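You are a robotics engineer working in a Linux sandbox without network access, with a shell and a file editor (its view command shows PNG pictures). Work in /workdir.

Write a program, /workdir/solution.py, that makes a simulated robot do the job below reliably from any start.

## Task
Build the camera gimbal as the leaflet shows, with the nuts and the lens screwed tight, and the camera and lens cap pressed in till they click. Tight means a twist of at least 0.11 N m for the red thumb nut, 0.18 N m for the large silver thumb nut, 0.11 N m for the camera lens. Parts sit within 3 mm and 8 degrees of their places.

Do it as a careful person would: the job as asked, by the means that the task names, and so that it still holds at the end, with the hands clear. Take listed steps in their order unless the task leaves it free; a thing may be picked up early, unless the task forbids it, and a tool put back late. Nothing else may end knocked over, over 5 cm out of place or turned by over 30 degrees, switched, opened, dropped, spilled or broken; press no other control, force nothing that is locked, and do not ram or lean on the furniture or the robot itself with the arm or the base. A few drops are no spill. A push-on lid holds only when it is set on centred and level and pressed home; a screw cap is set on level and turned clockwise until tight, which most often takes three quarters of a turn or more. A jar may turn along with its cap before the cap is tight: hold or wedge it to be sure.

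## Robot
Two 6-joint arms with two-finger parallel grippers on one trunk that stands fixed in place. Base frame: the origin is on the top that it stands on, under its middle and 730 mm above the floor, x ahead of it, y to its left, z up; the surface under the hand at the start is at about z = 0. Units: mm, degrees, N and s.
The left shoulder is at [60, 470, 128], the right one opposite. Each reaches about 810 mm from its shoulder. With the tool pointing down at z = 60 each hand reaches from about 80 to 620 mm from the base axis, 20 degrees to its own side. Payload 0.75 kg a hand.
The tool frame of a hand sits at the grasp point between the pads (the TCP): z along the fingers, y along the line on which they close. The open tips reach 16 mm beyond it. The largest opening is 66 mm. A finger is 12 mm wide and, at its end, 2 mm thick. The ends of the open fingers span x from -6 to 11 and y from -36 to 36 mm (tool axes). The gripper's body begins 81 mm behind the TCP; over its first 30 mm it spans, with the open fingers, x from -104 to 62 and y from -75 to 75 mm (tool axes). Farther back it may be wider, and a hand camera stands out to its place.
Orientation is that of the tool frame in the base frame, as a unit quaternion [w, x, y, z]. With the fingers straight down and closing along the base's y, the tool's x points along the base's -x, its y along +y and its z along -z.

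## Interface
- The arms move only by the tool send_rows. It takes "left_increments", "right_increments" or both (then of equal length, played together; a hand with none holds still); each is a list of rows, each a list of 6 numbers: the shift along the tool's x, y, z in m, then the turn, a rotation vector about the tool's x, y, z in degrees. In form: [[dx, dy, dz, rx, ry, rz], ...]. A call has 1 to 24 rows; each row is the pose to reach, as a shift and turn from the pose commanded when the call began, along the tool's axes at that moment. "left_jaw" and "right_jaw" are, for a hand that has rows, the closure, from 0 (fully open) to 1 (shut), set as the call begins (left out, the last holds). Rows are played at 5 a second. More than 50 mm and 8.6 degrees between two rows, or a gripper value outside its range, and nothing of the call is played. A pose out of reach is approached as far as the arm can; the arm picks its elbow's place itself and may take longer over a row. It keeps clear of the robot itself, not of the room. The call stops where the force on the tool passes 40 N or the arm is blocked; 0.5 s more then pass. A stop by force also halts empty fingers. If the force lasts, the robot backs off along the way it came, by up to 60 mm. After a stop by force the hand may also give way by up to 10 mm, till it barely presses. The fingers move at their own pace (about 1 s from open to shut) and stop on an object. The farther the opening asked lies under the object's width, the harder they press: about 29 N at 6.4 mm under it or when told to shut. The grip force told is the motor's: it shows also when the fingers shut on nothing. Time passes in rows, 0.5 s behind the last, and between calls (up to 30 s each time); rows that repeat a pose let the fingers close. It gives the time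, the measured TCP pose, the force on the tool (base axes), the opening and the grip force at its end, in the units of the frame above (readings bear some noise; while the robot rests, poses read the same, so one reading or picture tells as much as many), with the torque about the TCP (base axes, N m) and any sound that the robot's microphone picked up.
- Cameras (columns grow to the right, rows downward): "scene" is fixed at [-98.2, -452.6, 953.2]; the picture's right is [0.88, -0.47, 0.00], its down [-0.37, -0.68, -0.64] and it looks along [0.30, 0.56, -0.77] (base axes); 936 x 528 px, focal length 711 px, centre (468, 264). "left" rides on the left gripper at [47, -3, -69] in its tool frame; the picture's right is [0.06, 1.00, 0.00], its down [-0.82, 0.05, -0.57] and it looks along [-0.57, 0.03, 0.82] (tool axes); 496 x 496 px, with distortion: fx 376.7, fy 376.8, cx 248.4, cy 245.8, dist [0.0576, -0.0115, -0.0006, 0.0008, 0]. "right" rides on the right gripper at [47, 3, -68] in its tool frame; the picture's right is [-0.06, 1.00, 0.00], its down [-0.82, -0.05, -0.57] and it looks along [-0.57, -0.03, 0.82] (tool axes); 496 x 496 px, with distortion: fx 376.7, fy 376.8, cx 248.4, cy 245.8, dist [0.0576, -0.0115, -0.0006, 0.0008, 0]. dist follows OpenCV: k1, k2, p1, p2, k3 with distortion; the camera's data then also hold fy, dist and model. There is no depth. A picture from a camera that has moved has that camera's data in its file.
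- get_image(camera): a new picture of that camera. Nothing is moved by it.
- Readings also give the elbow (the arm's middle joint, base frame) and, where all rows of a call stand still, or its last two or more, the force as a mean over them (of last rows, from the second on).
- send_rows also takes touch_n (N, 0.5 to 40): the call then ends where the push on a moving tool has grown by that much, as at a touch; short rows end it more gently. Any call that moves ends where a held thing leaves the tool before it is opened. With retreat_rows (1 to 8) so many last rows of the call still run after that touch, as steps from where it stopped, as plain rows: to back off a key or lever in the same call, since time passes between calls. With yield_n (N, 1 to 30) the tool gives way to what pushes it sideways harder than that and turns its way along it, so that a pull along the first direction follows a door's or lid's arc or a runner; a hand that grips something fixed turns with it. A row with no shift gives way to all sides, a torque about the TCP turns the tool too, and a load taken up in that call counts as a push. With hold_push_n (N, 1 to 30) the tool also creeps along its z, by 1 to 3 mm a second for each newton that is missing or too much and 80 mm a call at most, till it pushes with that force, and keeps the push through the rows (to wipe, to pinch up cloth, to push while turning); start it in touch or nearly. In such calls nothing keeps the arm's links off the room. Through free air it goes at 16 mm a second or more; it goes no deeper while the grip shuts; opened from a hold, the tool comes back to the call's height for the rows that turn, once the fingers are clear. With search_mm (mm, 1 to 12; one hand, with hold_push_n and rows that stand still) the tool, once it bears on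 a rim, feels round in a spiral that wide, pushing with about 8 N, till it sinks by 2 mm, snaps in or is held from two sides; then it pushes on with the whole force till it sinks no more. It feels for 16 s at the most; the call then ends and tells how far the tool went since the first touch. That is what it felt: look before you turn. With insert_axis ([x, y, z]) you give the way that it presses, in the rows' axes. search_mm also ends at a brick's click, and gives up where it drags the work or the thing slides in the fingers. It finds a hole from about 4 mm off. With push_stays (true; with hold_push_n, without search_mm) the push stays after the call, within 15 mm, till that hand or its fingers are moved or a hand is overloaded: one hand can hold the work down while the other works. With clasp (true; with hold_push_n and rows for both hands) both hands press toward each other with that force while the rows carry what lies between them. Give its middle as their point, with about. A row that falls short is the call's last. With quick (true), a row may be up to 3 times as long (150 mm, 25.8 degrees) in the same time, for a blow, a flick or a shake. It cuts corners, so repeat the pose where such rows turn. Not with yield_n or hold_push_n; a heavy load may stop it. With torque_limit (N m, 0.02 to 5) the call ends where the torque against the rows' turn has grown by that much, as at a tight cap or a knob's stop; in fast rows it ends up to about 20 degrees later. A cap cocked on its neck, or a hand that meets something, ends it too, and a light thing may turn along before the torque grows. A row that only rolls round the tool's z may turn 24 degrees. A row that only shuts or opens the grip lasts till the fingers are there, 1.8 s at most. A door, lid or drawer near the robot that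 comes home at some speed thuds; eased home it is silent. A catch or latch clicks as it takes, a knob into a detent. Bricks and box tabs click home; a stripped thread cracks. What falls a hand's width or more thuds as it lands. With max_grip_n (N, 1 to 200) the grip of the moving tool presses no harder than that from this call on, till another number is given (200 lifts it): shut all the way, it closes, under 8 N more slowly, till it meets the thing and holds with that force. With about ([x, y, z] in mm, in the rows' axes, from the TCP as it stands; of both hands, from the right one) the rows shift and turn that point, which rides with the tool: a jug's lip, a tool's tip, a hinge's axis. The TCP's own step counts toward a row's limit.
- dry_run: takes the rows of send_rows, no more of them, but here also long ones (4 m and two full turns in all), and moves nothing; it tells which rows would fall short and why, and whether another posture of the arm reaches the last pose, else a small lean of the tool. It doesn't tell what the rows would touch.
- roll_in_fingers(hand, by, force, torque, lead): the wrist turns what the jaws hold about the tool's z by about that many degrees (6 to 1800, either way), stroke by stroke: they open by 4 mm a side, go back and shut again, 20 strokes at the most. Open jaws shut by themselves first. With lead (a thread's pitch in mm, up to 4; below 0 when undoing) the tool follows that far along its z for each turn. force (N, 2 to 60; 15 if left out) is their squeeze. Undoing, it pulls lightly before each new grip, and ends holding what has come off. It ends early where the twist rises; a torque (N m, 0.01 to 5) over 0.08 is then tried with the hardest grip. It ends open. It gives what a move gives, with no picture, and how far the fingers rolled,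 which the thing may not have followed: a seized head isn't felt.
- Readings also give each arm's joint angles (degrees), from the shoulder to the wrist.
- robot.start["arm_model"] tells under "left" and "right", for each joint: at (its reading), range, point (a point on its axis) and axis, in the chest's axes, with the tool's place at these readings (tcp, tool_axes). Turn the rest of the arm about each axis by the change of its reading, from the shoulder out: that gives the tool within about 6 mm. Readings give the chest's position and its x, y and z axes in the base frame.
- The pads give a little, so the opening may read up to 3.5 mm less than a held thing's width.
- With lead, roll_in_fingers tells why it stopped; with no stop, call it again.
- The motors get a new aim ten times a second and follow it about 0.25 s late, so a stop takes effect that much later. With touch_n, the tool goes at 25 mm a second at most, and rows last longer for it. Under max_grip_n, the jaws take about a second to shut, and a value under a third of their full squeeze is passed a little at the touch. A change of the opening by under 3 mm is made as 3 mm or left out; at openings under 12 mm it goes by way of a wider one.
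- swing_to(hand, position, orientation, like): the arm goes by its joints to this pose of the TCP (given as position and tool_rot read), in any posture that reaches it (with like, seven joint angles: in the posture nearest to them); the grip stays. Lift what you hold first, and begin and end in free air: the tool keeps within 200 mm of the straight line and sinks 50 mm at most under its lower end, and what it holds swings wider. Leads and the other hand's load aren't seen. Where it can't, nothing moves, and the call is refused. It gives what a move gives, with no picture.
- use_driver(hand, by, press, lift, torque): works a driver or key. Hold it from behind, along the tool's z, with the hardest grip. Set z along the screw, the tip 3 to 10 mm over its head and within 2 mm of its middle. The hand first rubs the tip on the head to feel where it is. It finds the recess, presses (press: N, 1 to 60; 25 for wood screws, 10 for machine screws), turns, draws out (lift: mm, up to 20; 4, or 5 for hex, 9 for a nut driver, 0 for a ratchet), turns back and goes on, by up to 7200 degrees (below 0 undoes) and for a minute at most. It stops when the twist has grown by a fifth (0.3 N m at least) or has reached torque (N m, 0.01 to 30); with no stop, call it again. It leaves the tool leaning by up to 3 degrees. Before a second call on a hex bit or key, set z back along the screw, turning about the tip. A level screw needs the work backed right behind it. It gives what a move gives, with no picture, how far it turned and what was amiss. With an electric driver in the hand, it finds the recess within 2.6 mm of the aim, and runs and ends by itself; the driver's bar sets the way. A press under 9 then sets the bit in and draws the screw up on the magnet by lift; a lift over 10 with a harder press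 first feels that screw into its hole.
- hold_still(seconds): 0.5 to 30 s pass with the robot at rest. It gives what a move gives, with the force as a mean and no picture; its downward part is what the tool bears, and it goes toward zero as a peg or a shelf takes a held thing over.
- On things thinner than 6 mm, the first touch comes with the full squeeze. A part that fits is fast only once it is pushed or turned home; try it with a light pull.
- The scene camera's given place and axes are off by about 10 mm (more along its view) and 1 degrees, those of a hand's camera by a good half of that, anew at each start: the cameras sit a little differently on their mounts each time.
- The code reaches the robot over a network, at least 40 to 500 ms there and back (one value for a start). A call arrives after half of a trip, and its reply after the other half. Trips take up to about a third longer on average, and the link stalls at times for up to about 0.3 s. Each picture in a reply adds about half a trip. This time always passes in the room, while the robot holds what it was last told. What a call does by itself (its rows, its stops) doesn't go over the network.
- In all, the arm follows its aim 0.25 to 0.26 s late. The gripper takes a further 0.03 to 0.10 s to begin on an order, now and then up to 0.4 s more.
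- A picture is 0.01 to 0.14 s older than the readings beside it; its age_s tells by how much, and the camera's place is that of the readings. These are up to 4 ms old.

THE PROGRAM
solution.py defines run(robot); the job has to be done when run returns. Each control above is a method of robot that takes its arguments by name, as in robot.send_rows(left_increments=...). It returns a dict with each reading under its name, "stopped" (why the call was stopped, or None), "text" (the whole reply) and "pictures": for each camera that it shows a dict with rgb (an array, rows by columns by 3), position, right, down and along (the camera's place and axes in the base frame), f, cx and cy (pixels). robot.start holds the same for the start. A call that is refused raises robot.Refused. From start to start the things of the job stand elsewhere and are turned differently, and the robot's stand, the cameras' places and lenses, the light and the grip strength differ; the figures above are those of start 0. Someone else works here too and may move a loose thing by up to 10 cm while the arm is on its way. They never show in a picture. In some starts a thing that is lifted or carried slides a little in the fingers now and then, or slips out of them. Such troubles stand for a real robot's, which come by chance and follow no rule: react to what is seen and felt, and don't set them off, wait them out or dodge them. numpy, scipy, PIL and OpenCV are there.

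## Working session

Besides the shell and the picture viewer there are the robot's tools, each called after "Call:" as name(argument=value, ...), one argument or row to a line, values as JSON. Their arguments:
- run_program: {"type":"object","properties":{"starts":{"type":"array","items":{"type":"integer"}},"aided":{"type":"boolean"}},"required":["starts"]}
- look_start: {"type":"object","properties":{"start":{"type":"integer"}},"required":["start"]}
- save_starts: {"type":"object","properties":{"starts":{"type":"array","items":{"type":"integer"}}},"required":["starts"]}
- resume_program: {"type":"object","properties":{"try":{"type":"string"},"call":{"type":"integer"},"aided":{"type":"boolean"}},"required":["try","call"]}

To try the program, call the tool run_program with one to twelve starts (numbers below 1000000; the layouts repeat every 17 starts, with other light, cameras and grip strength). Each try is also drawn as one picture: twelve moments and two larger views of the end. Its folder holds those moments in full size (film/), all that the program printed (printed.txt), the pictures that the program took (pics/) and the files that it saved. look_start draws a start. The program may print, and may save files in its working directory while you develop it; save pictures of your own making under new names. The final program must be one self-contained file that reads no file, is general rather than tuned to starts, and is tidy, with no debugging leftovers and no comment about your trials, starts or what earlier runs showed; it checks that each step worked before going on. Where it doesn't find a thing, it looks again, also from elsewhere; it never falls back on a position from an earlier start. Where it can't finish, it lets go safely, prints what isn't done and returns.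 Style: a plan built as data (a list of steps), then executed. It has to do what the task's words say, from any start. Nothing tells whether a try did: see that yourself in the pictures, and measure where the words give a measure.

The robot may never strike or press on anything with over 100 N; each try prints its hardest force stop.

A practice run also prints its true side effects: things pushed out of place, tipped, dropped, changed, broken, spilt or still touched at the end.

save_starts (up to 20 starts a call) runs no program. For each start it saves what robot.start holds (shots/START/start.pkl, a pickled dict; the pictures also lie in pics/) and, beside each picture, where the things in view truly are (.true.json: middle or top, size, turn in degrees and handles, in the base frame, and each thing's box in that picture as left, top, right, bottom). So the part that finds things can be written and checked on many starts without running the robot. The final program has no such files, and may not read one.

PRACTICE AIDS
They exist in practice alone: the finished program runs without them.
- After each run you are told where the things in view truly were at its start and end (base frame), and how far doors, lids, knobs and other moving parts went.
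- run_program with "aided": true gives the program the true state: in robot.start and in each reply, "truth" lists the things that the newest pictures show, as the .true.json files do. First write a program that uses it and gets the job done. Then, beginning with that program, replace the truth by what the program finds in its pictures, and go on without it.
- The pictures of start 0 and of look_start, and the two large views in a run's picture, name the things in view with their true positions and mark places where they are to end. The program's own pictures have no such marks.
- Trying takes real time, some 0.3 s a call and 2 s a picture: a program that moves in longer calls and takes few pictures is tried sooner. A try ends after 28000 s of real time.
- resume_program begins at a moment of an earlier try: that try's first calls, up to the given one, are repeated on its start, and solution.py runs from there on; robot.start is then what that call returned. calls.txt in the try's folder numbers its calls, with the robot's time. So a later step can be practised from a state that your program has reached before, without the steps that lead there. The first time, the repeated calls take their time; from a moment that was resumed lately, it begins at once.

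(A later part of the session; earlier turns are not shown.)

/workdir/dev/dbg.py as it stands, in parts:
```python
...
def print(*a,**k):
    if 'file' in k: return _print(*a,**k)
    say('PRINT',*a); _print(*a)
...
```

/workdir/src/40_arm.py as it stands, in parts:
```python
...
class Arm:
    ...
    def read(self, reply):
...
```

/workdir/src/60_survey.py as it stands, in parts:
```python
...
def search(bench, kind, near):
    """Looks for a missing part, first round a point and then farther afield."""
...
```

View /workdir/view/a.png

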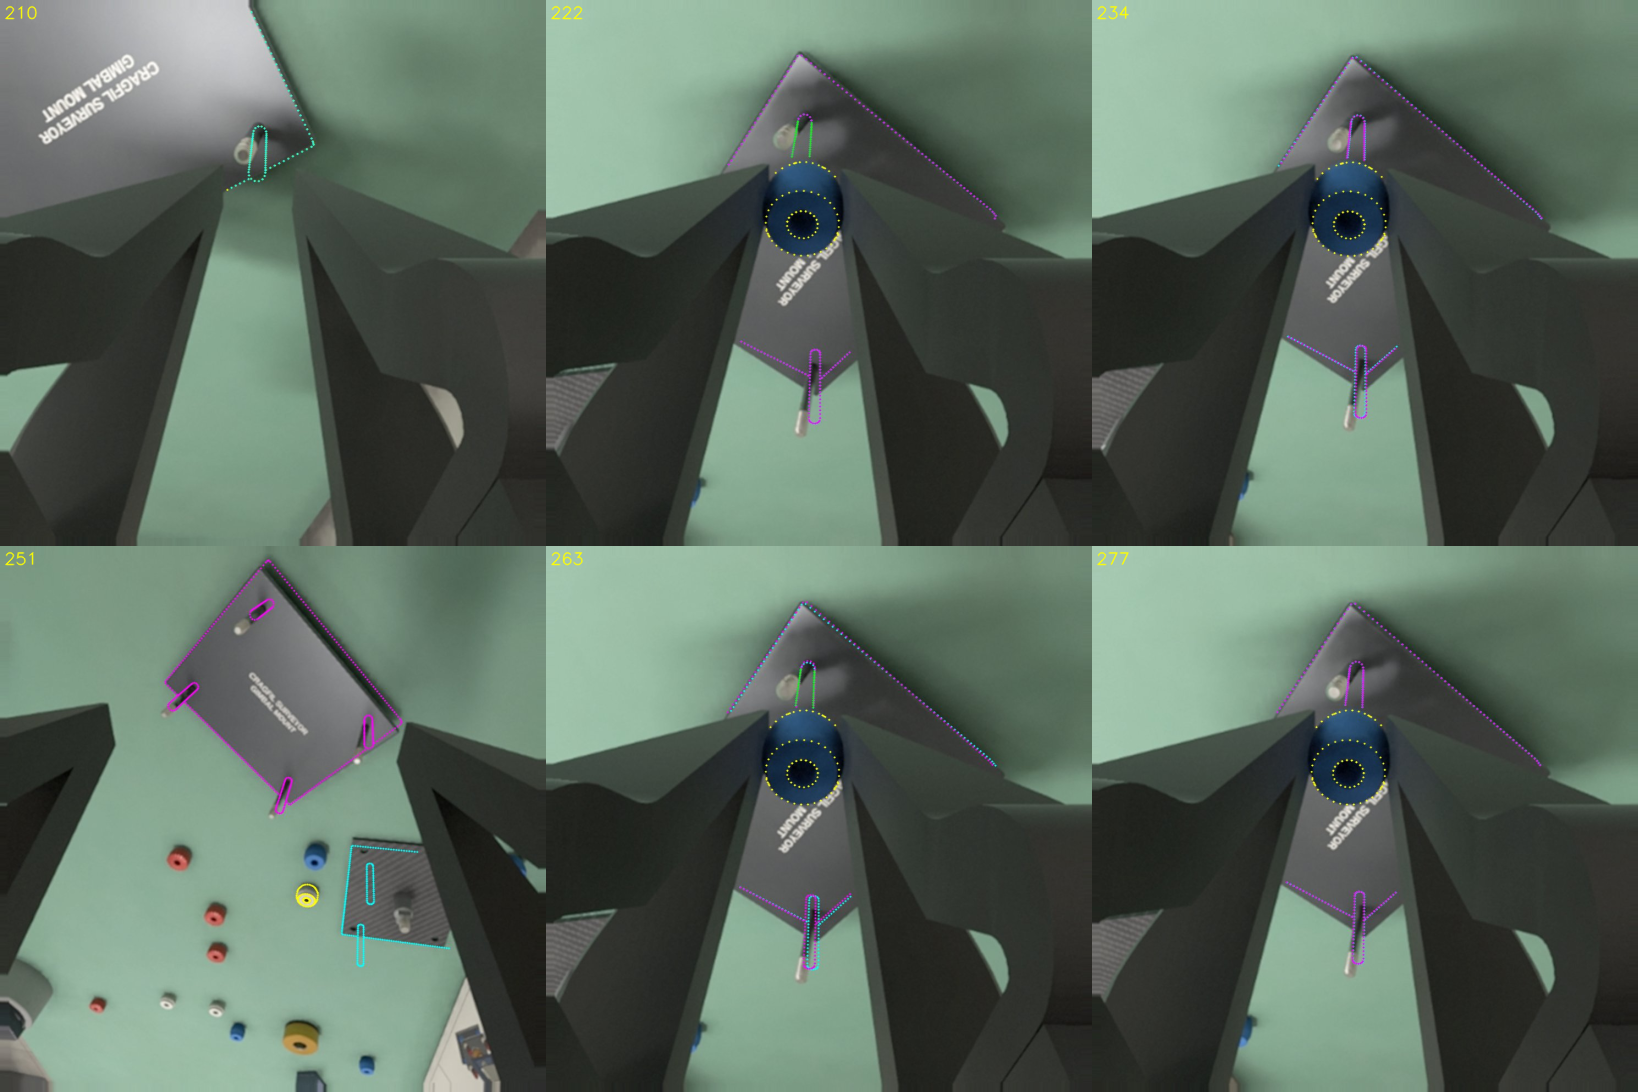

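```bash
cd /workdir; for s in 8 2 4; do echo == $s; awk '/STEP set out/{t=1} /STEP put on the blue damper 1/{t=0} t' runs/042_start$s/log.txt | cut -c1-190 | head -24; grep " parts " runs/042_start$s/log.txt | cut -c1-800; done
```

```text
== 8
[150 268s] STEP set out the mounting plate
[150 268s]  site [366. 384.   0.] base [ 265.17 -152.25   23.5 ]
[154 273s]   fit spot q 0.03 n 98 at [404.52 359.83   0.  ] moved [-5.91  3.52 -0.  ] [-0. -0. -0.]
[154 273s]   fit spot q 0.79 n 98 at [398.58 377.61   0.  ] moved [-11.84  21.3    0.  ] [ 0. -0.  0.]
[157 279s]   settle 1 [-0.23 -0.74  0.23]
[158 281s] PRINT set out the mounting plate: the fingers missed the white damper
[163 288s]  site [366. 384.   0.] base [ 265.17 -152.25   23.5 ]
[167 290s]   fit spot q 0.00 n 98 at [398.58 377.61   0.  ] moved [0. 0. 0.] [0. 0. 0.]
[167 290s]   fit spot q 0.00 n 98 at [398.58 377.61   0.  ] moved [0. 0. 0.] [0. 0. 0.]
[167 290s] PRINT set out the mounting plate: the white damper is not where it was
[172 298s]  site [366. 384.   0.] base [ 265.17 -152.25   23.5 ]
[178 304s]   fit spot q 0.60 n 104 at [ 265.18 -152.31   -0.  ] moved [ 0.   -0.06 -0.  ] [0.  0.  0.2]
[182 312s]   settle 2 [ 0.34 -0.14  0.92]
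[184 315s]  picked mounting plate by right lean 0 at [ 265. -152.] tcp [ 290.35 -205.64   64.57] tilt 0.6 q6 29 w 4.1 Fz -4.5 Mz -0.04 part [ 264.02 -153.71   27.34]
[188 324s]   feel_down True 1 tcp [221.59  87.66  37.69] tilt 0.5 q6 50 w 4.1 Fz 2.48 Mz 0.02 part [191.47 137.5    0.47]
[191 327s]   fit spot q 0.56 n 94 at [194.64 139.41  -0.  ] moved [ 3.18  1.91 -0.  ] [ 0.   0.  -2.7]
[191 327s]  put down [192. 138.]
[197 338s]   fit spot q 0.65 n 98 at [191.86 137.55  -0.  ] moved [-2.79 -1.86 -0.  ] [-0.  0.  1.]
[201 346s]   settle 2 [-0.11  0.66 -0.04]
[203 349s]  picked mounting plate by left lean 0 at [192. 138.] tcp [237.78 174.53  63.74] tilt 0.6 q6 -9 w 4.1 Fz -4.8 Mz -0.02 part [191.38 139.06  27.61]
[207 358s]   feel_down True 1 tcp [352.29 449.57  42.61] tilt 0.6 q6 -16 w 4.3 Fz 8.4 Mz -0.01 part [362.18 392.18   6.22]
[210 361s]   fit spot q 0.34 n 97 at [361.43 391.72  -0.  ] moved [-0.75 -0.46 -0.  ] [-0.  -0.  -6.5]
[210 361s]   fit spot q 0.33 n 96 at [361.37 391.7   -0.  ] moved [-0.81 -0.49 -0.  ] [ 0.  -0.  -6.7]
[210 361s]  put down [360. 390.]
[150 268s]  parts [('pan motor', 380, -10), ('red thumb nut', 293, 179), ('blue damper', 301, -25), ('red thumb nut', 289, 122), ('white damper', 278, 16), ('white damper', 215, 15), ('mounting plate', 265, -152), ('white damper', 381, 219), ('red thumb nut', 266, 246), ('lens cap', 441, -296), ('white damper', 410, 356), ('blue damper', 388, 267), ('camera', 330, -357), ('lens', 533, -324), ('yoke', 408, -153), ('blue damper', 461, -51), ('red thumb nut', 112, -22), ('floating plate', 460, 227), ('blue damper', 533, 272), ('silver thumb nut', 481, -178)] missing []
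[150 268s] CHECKPOINT find the parts cpu 63
== 2
[145 228s] STEP set out the mounting plate
[145 228s]  site [204. 162.   0.] base [275.71 -19.89  23.5 ]
[149 230s]   fit spot q 0.82 n 98 at [222.4  232.24   0.  ] moved [-3.15  2.81 -0.  ] [ 0. -0.  0.]
[153 236s]   settle 2 [ 0.47 -0.11 -0.02]
[155 240s]  picked white damper by left lean 0 at [222. 232.] tcp [222.72 231.84  47.59] tilt 0.3 q6 -1 w 16.2 Fz -3.0 Mz 0.02 part [221.94 232.94  28.94]
[160 248s]   feel_down True 2 tcp [374.04 377.6   20.34] tilt 0.3 q6 -1 w 16.2 Fz 7.44 Mz 0.04 part [372.9  377.94   1.67]
[163 252s]   fit spot q 0.76 n 98 at [373.14 377.98   0.  ] moved [0.24 0.03 0.  ] [ 0. -0.  0.]
[163 252s]  put down [372. 378.]
[167 257s]   fit spot q 0.06 n 96 at [144.96 152.08   0.  ] moved [-3.84 -6.29  0.  ] [ 0. -0.  0.]
[167 257s]   fit spot q 0.85 n 95 at [132.97 168.9   -0.  ] moved [-15.83  10.53  -0.  ] [-0. -0. -0.]
[170 262s]   settle 1 [-0.17  0.12  0.72]
[171 264s] PRINT set out the mounting plate: the fingers missed the white damper
[176 271s]  site [204. 162.   0.] base [275.71 -19.89  23.5 ]
[180 273s]   fit spot q 0.03 n 94 at [139.44 164.6    0.  ] moved [ 6.47 -4.31  0.  ] [ 0.  0. -0.]
[180 273s]   fit spot q 0.00 n 96 at [132.97 168.9    0.  ] moved [0. 0. 0.] [0. 0. 0.]
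[180 273s] PRINT set out the mounting plate: the white damper is not where it was
[185 279s]  site [204. 162.   0.] base [275.71 -19.89  23.5 ]
[189 283s]   fit spot q 0.55 n 112 at [274.88 -19.63  -0.  ] moved [-0.82  0.26 -0.  ] [ 0. -0.  0.]
[194 291s]   settle 3 [-0.35 -0.81  0.33]
[196 294s]  picked mounting plate by left lean 0 at [275. -20.] tcp [214.85 -19.92  59.57] tilt 0.7 q6 18 w 4.0 Fz -4.0 Mz 0.01 part [273.09 -17.58  22.47]
[203 306s]   feel_down True 4 tcp [145.96 181.84  32.18] tilt 0.6 q6 37 w 3.9 Fz 10.2 Mz 0.02 part [201.29 163.84  -5.08]
[206 311s]   fit spot q 0.57 n 106 at [202.79 167.91  -0.  ] moved [ 1.5   4.07 -0.  ] [ 0.  -0.   2.5]
[206 311s]  put down [204. 162.]
[206 311s] CHECKPOINT set out the mounting plate cpu 63
[145 228s]  parts [('pan motor', 366, -161), ('blue damper', 317, 199), ('blue damper', 434, 135), ('white damper', 226, 229), ('mounting plate', 276, -20), ('white damper', 273, 263), ('silver thumb nut', 280, -280), ('red thumb nut', 295, 312), ('white damper', 149, 158), ('floating plate', 408, 229), ('lens', 226, -176), ('white damper', 221, 279), ('blue damper', 117, -43), ('blue damper', 195, 341), ('red thumb nut', 498, 312), ('red thumb nut', 298, 420), ('camera', 421, -5), ('red thumb nut', 111, 247), ('yoke', 136, -254), ('lens cap', 88, 39)] missing []
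[145 228s] CHECKPOINT find the parts cpu 61
== 4
[147 250s] STEP set out the mounting plate
[147 250s]  site [402. 378.   0.] base [378.01 -34.85  23.5 ]
[151 254s]   fit spot q 0.02 n 97 at [392.25 289.44   0.  ] moved [-1.56  7.83 -0.  ] [0. 0. 0.]
[151 254s]   fit spot q 0.01 n 81 at [413.19 286.87   0.  ] moved [19.38  5.26  0.  ] [-0.  0.  0.]
[151 254s] PRINT set out the mounting plate: the white damper is not where it was
[156 261s]  site [402. 378.   0.] base [378.01 -34.85  23.5 ]
[161 268s]   fit spot q 0.74 n 123 at [377.11 -35.7   -0.  ] moved [-0.91 -0.86  0.  ] [-0.  -0.  -0.9]
[166 277s]   settle 3 [ 0.23  0.28 -0.73]
[168 281s]  picked mounting plate by left lean 0 at [377. -36.] tcp [338.87  11.83  58.72] tilt 0.9 q6 85 w 3.9 Fz -4.3 Mz -0.01 part [375.12 -33.39  22.55]
[173 292s]   feel_down True 1 tcp [380.78 325.57  40.59] tilt 0.3 q6 8 w 3.9 Fz 5.83 Mz 0.06 part [409.5  376.46   5.18]
[176 296s]   fit spot q 0.34 n 135 at [408.6  377.25   0.  ] moved [-0.9   0.79  0.  ] [-0.   0.   1.4]
[176 296s]   fit spot q 0.34 n 135 at [408.6  377.25   0.  ] moved [-0.91  0.79  0.  ] [-0.   0.   1.4]
[176 296s]  put down [408. 378.]
[176 296s] CHECKPOINT set out the mounting plate cpu 66
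[147 250s]  parts [('blue damper', 287, -14), ('blue damper', 219, 40), ('mounting plate', 378, -35), ('white damper', 253, 116), ('floating plate', 353, 137), ('silver thumb nut', 396, -252), ('lens cap', 432, -157), ('white damper', 394, 282), ('white damper', 158, 51), ('white damper', 441, 170), ('yoke', 213, -136), ('red thumb nut', 188, 195), ('blue damper', 281, 384), ('red thumb nut', 203, 302), ('red thumb nut', 275, 430), ('red thumb nut', 263, 319), ('lens', 508, -244), ('camera', 222, -348), ('blue damper', 133, 274), ('pan motor', 77, -222)] missing []
[147 250s] CHECKPOINT find the parts cpu 65
```

```bash
cd /workdir; for s in 1 2 3 4 5 6 7 8 9 10 11 12; do echo "== $s: $(grep -c ' picked ' runs/042_start$s/log.txt) picks"; grep -B3 "left the tool" runs/042_start$s/log.txt | grep -v "PRINT\|settle\|fit \|^--" | cut -c1-170; grep HOLD runs/042_start$s/log.txt | awk -F'q ' '{split($2,a," "); print}' | python3 -c "
import sys,re
for l in sys.stdin:
    m=re.search(r'q ([\d.-]+) \[([^\]]*)\]',l); v=[float(x) for x in m.group(2).split()]
    t=re.search(r'true \[\(\[[^\]]*\], [-\d.]+, (\d+)',l)
    if float(m.group(1))<0.45 or abs(v[0])>2 or abs(v[2])>2.5 or (t and int(t.group(1))>3): print('   ',l.strip()[:185])
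" | head -5; done
```

```text
== 1: 30 picks
    [256 476s]   HOLD blue damper q 0.74 [ 0.1 -0.   2.7  0.1  1.3 -0. ] w 16.2 est [329.1 429.1  80. ] true [([333.0, 430.0, 78.0], -157.0, 0, [70.0, 86.0])]
    [419 794s]   HOLD white damper q 0.53 [-0.8 -0.   2.9  0.1  2.5 -0. ] w 16.2 est [324.1 428.4  74.8] true [([328.0, 429.0, 75.0], 138.0, 1, [69.0, 81.0])]
    [487 920s]   HOLD red thumb nut q 0.67 [-3.4 -0.   4.7  0.3 -6.2  0. ] w 18.6 est [373.2 507.2  92. ] true [([377.0, 508.0, 93.0], -126.0, 0, [87.0, 99.0])]
    [643 1219s]   HOLD red thumb nut q 0.68 [-3.8  0.   5.7  0.9 -6.   0. ] w 18.7 est [434.  473.8  90.9] true [([438.0, 475.0, 91.0], -169.0, 0, [85.0, 97.0])]
    [776 1463s]   HOLD red thumb nut q 0.52 [-4.  -0.1  4.7  0.2 -5.3  0. ] w 18.9 est [326.8 427.8  90.9] true [([331.0, 429.0, 91.0], 15.0, 0, [85.0, 97.0])]
== 2: 21 picks
    [242 363s]   HOLD blue damper q 0.75 [-2.4  0.1  5.6  0.1  0.7  0. ] w 16.6 est [205.7 224.   77.7] true [([213.0, 220.0, 76.0], 129.0, 1, [68.0, 84.0])]
    [448 705s]   HOLD floating plate q 0.13 [-2.5 -0.1  7.1 -0.2 18.4  0.5] w 6.2 est [201.  163.8  87.7] true [([206.0, 162.0, 66.0], -63.0, 1, [45.0, 87.0])]
    [477 751s]   HOLD floating plate q 0.71 [-0.6  0.1  2.7 -0.1 -0.5  2.8] w 13.7 est [198.9 166.4  89.7] true [([204.0, 164.0, 89.0], 115.0, 0, [69.0, 110.0])]
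    [577 926s]   HOLD white damper q 0.49 [-1.3 -0.1  2.9  0.3  0.7  0. ] w 16.2 est [142.7 192.1  77.6] true [([148.0, 190.0, 80.0], -27.0, 1, [74.0, 86.0])]
    [590 952s]   HOLD white damper q 0.54 [-1.5 -0.3  3.   0.4  0.6  0. ] w 16.3 est [142.8 190.4  78.2] true [([148.0, 188.0, 80.0], -26.0, 1, [74.0, 87.0])]
== 3: 4 picks
== 4: 5 picks
    [207 342s]   HOLD blue damper q 0.56 [ 0.1  0.1 -8.6  1.1  6.2  0. ] w 17.2 est [378.4 326.7  76.3] true [([379.0, 329.0, 84.0], -133.0, 9, [74.0, 94.0])]
    [240 388s]   HOLD blue damper q 0.56 [ 6.8  0.1 -7.   1.8  5.3 -0. ] w 16.9 est [375.4 327.7  76.4] true [([369.0, 332.0, 83.0], -127.0, 6, [74.0, 92.0])]
    [273 432s]   HOLD blue damper q 0.56 [ 6.5  0.  -7.   0.6  5.5  0. ] w 16.9 est [374.6 329.3  75.4] true [([369.0, 334.0, 82.0], -134.0, 6, [73.0, 91.0])]
    [307 483s]   HOLD blue damper q 0.59 [ 0.6  0.2 -6.5  0.1 -7.5  0. ] w 17.2 est [374.8 328.8  76.7] true [([374.0, 331.0, 82.0], -134.0, 7, [73.0, 92.0])]
== 5: 12 picks
== 6: 7 picks
[389 578s]   > send_rows {} ['stopped in row 12 (left hand): the held thing left the tool; the commanded pose is now the measured one']
    [288 431s]   HOLD blue damper q 0.69 [-0.8  0.1  2.6 -0.7 -0.7  0. ] w 16.4 est [408.1 346.7  79.1] true [([421.0, 342.0, 77.0], 165.0, 2, [68.0, 85.0])]
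    [347 514s]   HOLD blue damper q 0.74 [-1.5  0.1  4.  -0.3 -0.1 -0. ] w 15.9 est [452.  402.7  77.2] true [([466.0, 398.0, 72.0], 137.0, 0, [64.0, 80.0])]
    [366 544s]   HOLD blue damper q 0.74 [-1.2 -0.1  3.8 -0.7  2.6  0. ] w 15.9 est [454.4 402.   79.4] true [([468.0, 397.0, 75.0], 138.0, 2, [66.0, 83.0])]
    [385 571s]   HOLD blue damper q 0.56 [-0.2 -0.3  1.7 -0.2  7.5  0. ] w 17.1 est [454.  403.1  77.8] true [([468.0, 398.0, 73.0], 138.0, 8, [64.0, 83.0])]
== 7: 4 picks
== 8: 6 picks
== 9: 28 picks
[349 534s]   > send_rows {} ['stopped in row 4 (left hand): the held thing left the tool; the commanded pose is now the measured one']
[1028 1653s] STEP put on the pan motor
[1038 1671s]   > send_rows {} ['stopped in row 4 (left hand): the held thing left the tool; the commanded pose is now the measured one']
    [505 761s]   HOLD red thumb nut q 0.54 [-4.1  0.3  4.3  0.  -5.7 -0. ] w 18.6 est [313.1 397.4  90.8] true [([311.0, 396.0, 91.0], 118.0, 0, [85.0, 97.0])]
    [635 974s]   HOLD red thumb nut q 0.68 [-3.8  0.6  7.1 -0.8 -5.9 -0. ] w 18.6 est [382.3 393.6  91. ] true [([380.0, 392.0, 89.0], 155.0, 0, [83.0, 95.0])]
    [658 1001s]   HOLD red thumb nut q 0.66 [-3.6  0.6  4.8 -0.8 -6.5 -0. ] w 18.6 est [380.9 396.6  91.3] true [([379.0, 395.0, 92.0], 156.0, 0, [86.0, 98.0])]
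    [786 1229s]   HOLD red thumb nut q 0.59 [-4.7  0.3  5.1  0.4 -6.9 -0. ] w 18.9 est [302.1 307.1  91.8] true [([300.0, 306.0, 92.0], -148.0, 1, [86.0, 98.0])]
    [916 1451s]   HOLD red thumb nut q 0.66 [-4.   0.4  4.6  0.4 -6.  -0. ] w 18.6 est [374.2 304.   91.1] true [([372.0, 302.0, 91.0], -97.0, 0, [85.0, 97.0])]
== 10: 22 picks
[998 1843s]  put down [192.  54.]
[1012 1869s]   > send_rows {} ['stopped in row 4 (left hand): the held thing left the tool; the commanded pose is now the measured one']
    [334 591s]   HOLD floating plate q 0.31 [-0.4  0.   4.  -0.6 -0.1 -0.5] w 13.6 est [325.2 174.7  91.4] true [([323.0, 175.0, 88.0], 2.0, 0, [68.0, 108.0])]
    [510 890s]   HOLD red thumb nut q 0.60 [-5.   0.3  5.   0.3 -8.  -0. ] w 18.7 est [277.7 137.8  91.8] true [([276.0, 137.0, 92.0], -2.0, 0, [86.0, 98.0])]
    [623 1109s]   HOLD red thumb nut q 0.63 [-4.7  0.4  5.3  0.  -5.9 -0. ] w 18.7 est [279.  216.6  90.4] true [([277.0, 216.0, 91.0], -151.0, 0, [85.0, 97.0])]
    [759 1363s]   HOLD red thumb nut q 0.66 [-3.8  0.4  4.7  0.  -6.2 -0. ] w 18.9 est [351.5 125.5  91.3] true [([349.0, 125.0, 92.0], -74.0, 0, [86.0, 98.0])]
    [892 1630s]   HOLD red thumb nut q 0.67 [-5.1  0.4  5.7  0.6 -5.4 -0. ] w 18.9 est [367.9 195.9  90.9] true [([366.0, 196.0, 91.0], 47.0, 0, [85.0, 97.0])]
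== 11: 10 picks
[314 575s]  picked blue damper by left lean 0 at [321. 260.] tcp [321.69 259.99  49.98] tilt 0.2 q6 2 w 16.4 Fz -2.8 Mz 0.0 part [321.39 260.21  29.9 ]
[316 578s]   > send_rows {} ['stopped in row 6 (left hand): the held thing left the tool; the commanded pose is now the measured one']
[345 619s]   dip 4.7 went 2.9 tcp [390.85 339.02  66.65] tilt 0.4 q6 -4 w 20.6 Fz 6.0 Mz -0.02 part [389.32 339.63  46.83]
[346 621s]   dip 2.2 went -0.0 tcp [390.95 338.92  66.65] tilt 0.4 q6 -4 w 20.6 Fz 5.7 Mz 0.06 part [389.42 339.54  46.83]
[347 624s]   > send_rows {} ['stopped in row 11 (left hand): the held thing left the tool; the commanded pose is now the measured one']
    [338 605s]   HOLD blue damper q 0.36 [-0.9 -0.1  2.2 -0.5  0.2 -0. ] w 20.6 est [385.5 341.5  76.8] true [([380.0, 348.0, 78.0], -167.0, 90, [69.0, 87.0])]
    [355 637s]   HOLD blue damper q 0.25 [ 1.6 -0.   0.4 -1.  -5.6 -0. ] w 15.0 est [388.3 339.   79.4] true [([380.0, 346.0, 83.0], 164.0, 90, [70.0, 95.0])]
    [382 677s]   HOLD blue damper q 0.28 [ -0.7   0.   -1.5  -0.9 -18.3  -0. ] w 15.0 est [385.1 341.3  76.8] true [([381.0, 347.0, 78.0], 164.0, 90, [65.0, 90.0])]
    [407 714s]   HOLD blue damper q 0.25 [ -0.2  -0.   -1.7  -0.5 -14.8  -0. ] w 15.0 est [384.9 340.4  77.3] true [([380.0, 346.0, 78.0], 163.0, 90, [66.0, 91.0])]
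== 12: 22 picks
[600 968s]  picked red thumb nut by left lean 0 at [197. 127.] tcp [195.58 126.7   49.2 ] tilt 0.1 q6 -1 w 18.6 Fz -2.7 Mz -0.01 part [195.33 127.36  29.79]
[602 970s]   > send_rows {} ['stopped in row 5 (left hand): the held thing left the tool; the commanded pose is now the measured one']
    [482 762s]   HOLD red thumb nut q 0.58 [-3.4  0.2  4.3 -0.5 -5.8 -0. ] w 18.6 est [350.6 394.1  90.7] true [([344.0, 393.0, 91.0], -123.0, 1, [85.0, 98.0])]
    [620 991s]   HOLD red thumb nut q 0.65 [-4.2  0.2  5.2  0.7 -7.1 -0. ] w 18.8 est [419.6 395.   90. ] true [([413.0, 393.0, 90.0], 57.0, 0, [84.0, 97.0])]
    [734 1202s]   HOLD red thumb nut q 0.57 [-4.1  0.1  5.3  1.2 -6.  -0. ] w 18.6 est [348.5 303.8  89.3] true [([341.0, 302.0, 89.0], -18.0, 0, [83.0, 95.0])]
    [862 1426s]   HOLD red thumb nut q 0.64 [-4.3  0.3  5.5  0.4 -6.1 -0. ] w 18.6 est [419.4 305.6  90.8] true [([412.0, 303.0, 91.0], -72.0, 1, [85.0, 97.0])]
```

```bash
cd /workdir; grep -h "  dry " runs/042_start*/log.txt | sed 's/^\[[^]]*\]//; s/row [0-9, ]*//g; s/short by.*//' | sort | uniq -c | sort -rn | head; python3 - <<'E'
import re,glob,collections,numpy as np,pickle
Q=collections.defaultdict(list)
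for f in glob.glob('runs/042_start*/log.txt'):
    L=open(f).read().split('\n'); q=None; step=''
    for l in L:
        if 'STEP' in l: step=l.split('STEP')[1]
        m=re.search(r'fit spot q ([\d.-]+)',l)
        if m: q=float(m.group(1))
        m=re.search(r'picked (.*) by',l)
        if m and q is not None: Q['pick '+m.group(1)].append(q)
        m=re.search(r'fit (confirm|check_hold|find_axis) q ([\d.-]+)',l)
        if m and f.split('/')[1] in ('042_start1','042_start9','042_start10','042_start12','042_start5'): Q[m.group(1)+re.sub(r' \d','',step).replace(' put on the','')].append(float(m.group(2)))
for k in sorted(Q): v=np.array(Q[k]); print(k,len(v),np.sort(v)[:4],np.median(v))
E
```

```text
     70    dry left hand would fall short: (: joint 6 at its end (1 is at the shoulder); 
     39    dry right hand would fall short: (: joint 6 at its end (1 is at the shoulder); 
      6    dry left hand would fall short: (: the arm would meet the robot's body; 
check_hold blue damper 20 [0.65 0.65 0.68 0.68] 0.73
check_hold camera 2 [0.65 0.72] 0.685
check_hold floating plate 5 [0.17 0.55 0.68 0.69] 0.68
check_hold lens 2 [0.39 0.44] 0.41500000000000004
check_hold lens cap 2 [0.79 0.86] 0.825
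check_hold pan motor 4 [0.7  0.73 0.74 0.75] 0.735
check_hold red thumb nut 17 [0.22 0.43 0.46 0.46] 0.51
check_hold silver thumb nut 2 [0.59 0.61] 0.6
check_hold white damper 16 [0.48 0.52 0.54 0.56] 0.605
check_hold yoke 3 [0.64 0.67 0.74] 0.67
confirm blue damper 20 [0.72 0.73 0.74 0.75] 0.79
confirm camera 2 [0.77 0.78] 0.775
confirm floating plate 4 [0.69 0.72 0.74 0.74] 0.73
confirm lens 2 [0.64 0.65] 0.645
confirm lens cap 2 [0.89 0.93] 0.91
confirm pan motor 4 [0.96 0.96 0.96 0.97] 0.96
confirm press the camera home 2 [0.77 0.8 ] 0.785
confirm press the lens cap home 2 [0.86 0.91] 0.885
confirm red thumb nut 16 [0.78 0.79 0.8  0.8 ] 0.81
confirm silver thumb nut 2 [0.62 0.64] 0.63
confirm tighten the lens 2 [0.63 0.63] 0.63
confirm tighten the red thumb nut 16 [0.85 0.87 0.87 0.87] 0.88
confirm tighten the silver thumb nut 2 [0.68 0.77] 0.7250000000000001
confirm white damper 16 [0.66 0.69 0.69 0.73] 0.75
confirm yoke 3 [0.64 0.66 0.7 ] 0.66
find_axis blue damper 20 [0.32 0.48 0.48 0.48] 0.535
find_axis camera 2 [0.73 0.75] 0.74
find_axis floating plate 10 [0.52 0.53 0.55 0.56] 0.56
find_axis lens 2 [0.75 0.82] 0.7849999999999999
find_axis lens cap 2 [0.66 0.8 ] 0.73
find_axis pan motor 4 [0.59 0.64 0.65 0.67] 0.645
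find_axis press the camera home 2 [0.63 0.66] 0.645
find_axis press the lens cap home 2 [0.9  0.91] 0.905
find_axis red thumb nut 16 [0.53 0.59 0.59 0.59] 0.62
find_axis silver thumb nut 2 [0.73 0.83] 0.78
find_axis tighten the lens 12 [0.43 0.47 0.47 0.49] 0.49
find_axis tighten the red thumb nut 161 [0.6  0.63 0.66 0.66] 0.75
find_axis tighten the silver thumb nut 69 [0.46 0.47 0.47 0.48] 0.6
find_axis white damper 16 [0.2  0.41 0.43 0.5 ] 0.555
find_axis yoke 3 [0.71 0.72 0.79] 0.72
pick blue damper 63 [0.33 0.37 0.38 0.39] 0.88
pick camera 3 [0.72 0.77 0.79] 0.77
pick floating plate 10 [0.61 0.61 0.63 0.65] 0.66
pick lens 4 [0.55 0.59 0.59 0.6 ] 0.59
pick lens cap 4 [0.89 0.9  0.9  0.93] 0.9
pick mounting plate 13 [0.55 0.55 0.56 0.56] 0.61
pick pan motor 6 [0.85 0.85 0.86 0.87] 0.865
pick red thumb nut 24 [0.79 0.8  0.82 0.82] 0.84
pick silver thumb nut 8 [0.69 0.72 0.73 0.73] 0.745
pick white damper 32 [0.36 0.39 0.4  0.76] 0.84
pick yoke 4 [0.72 0.74 0.74 0.74] 0.74
```

```bash
cd /workdir; python3 - <<'E'
import cv2,glob
ims=[]
for s in (1,3,8,11):
    im=cv2.imread(f'shots/{s}/pics/000_scene.png') if glob.glob(f'shots/{s}/pics/000_scene.png') else cv2.imread(sorted(glob.glob(f'shots/{s}/pics/*scene*.png'))[0])
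    ims.append(im)
import numpy as np
cv2.imwrite('view/a.png',(255*(np.vstack([np.hstack(ims[:2]),np.hstack(ims[2:])])/255.)**.6).astype('uint8'))
E
```

```text
(no output)
```

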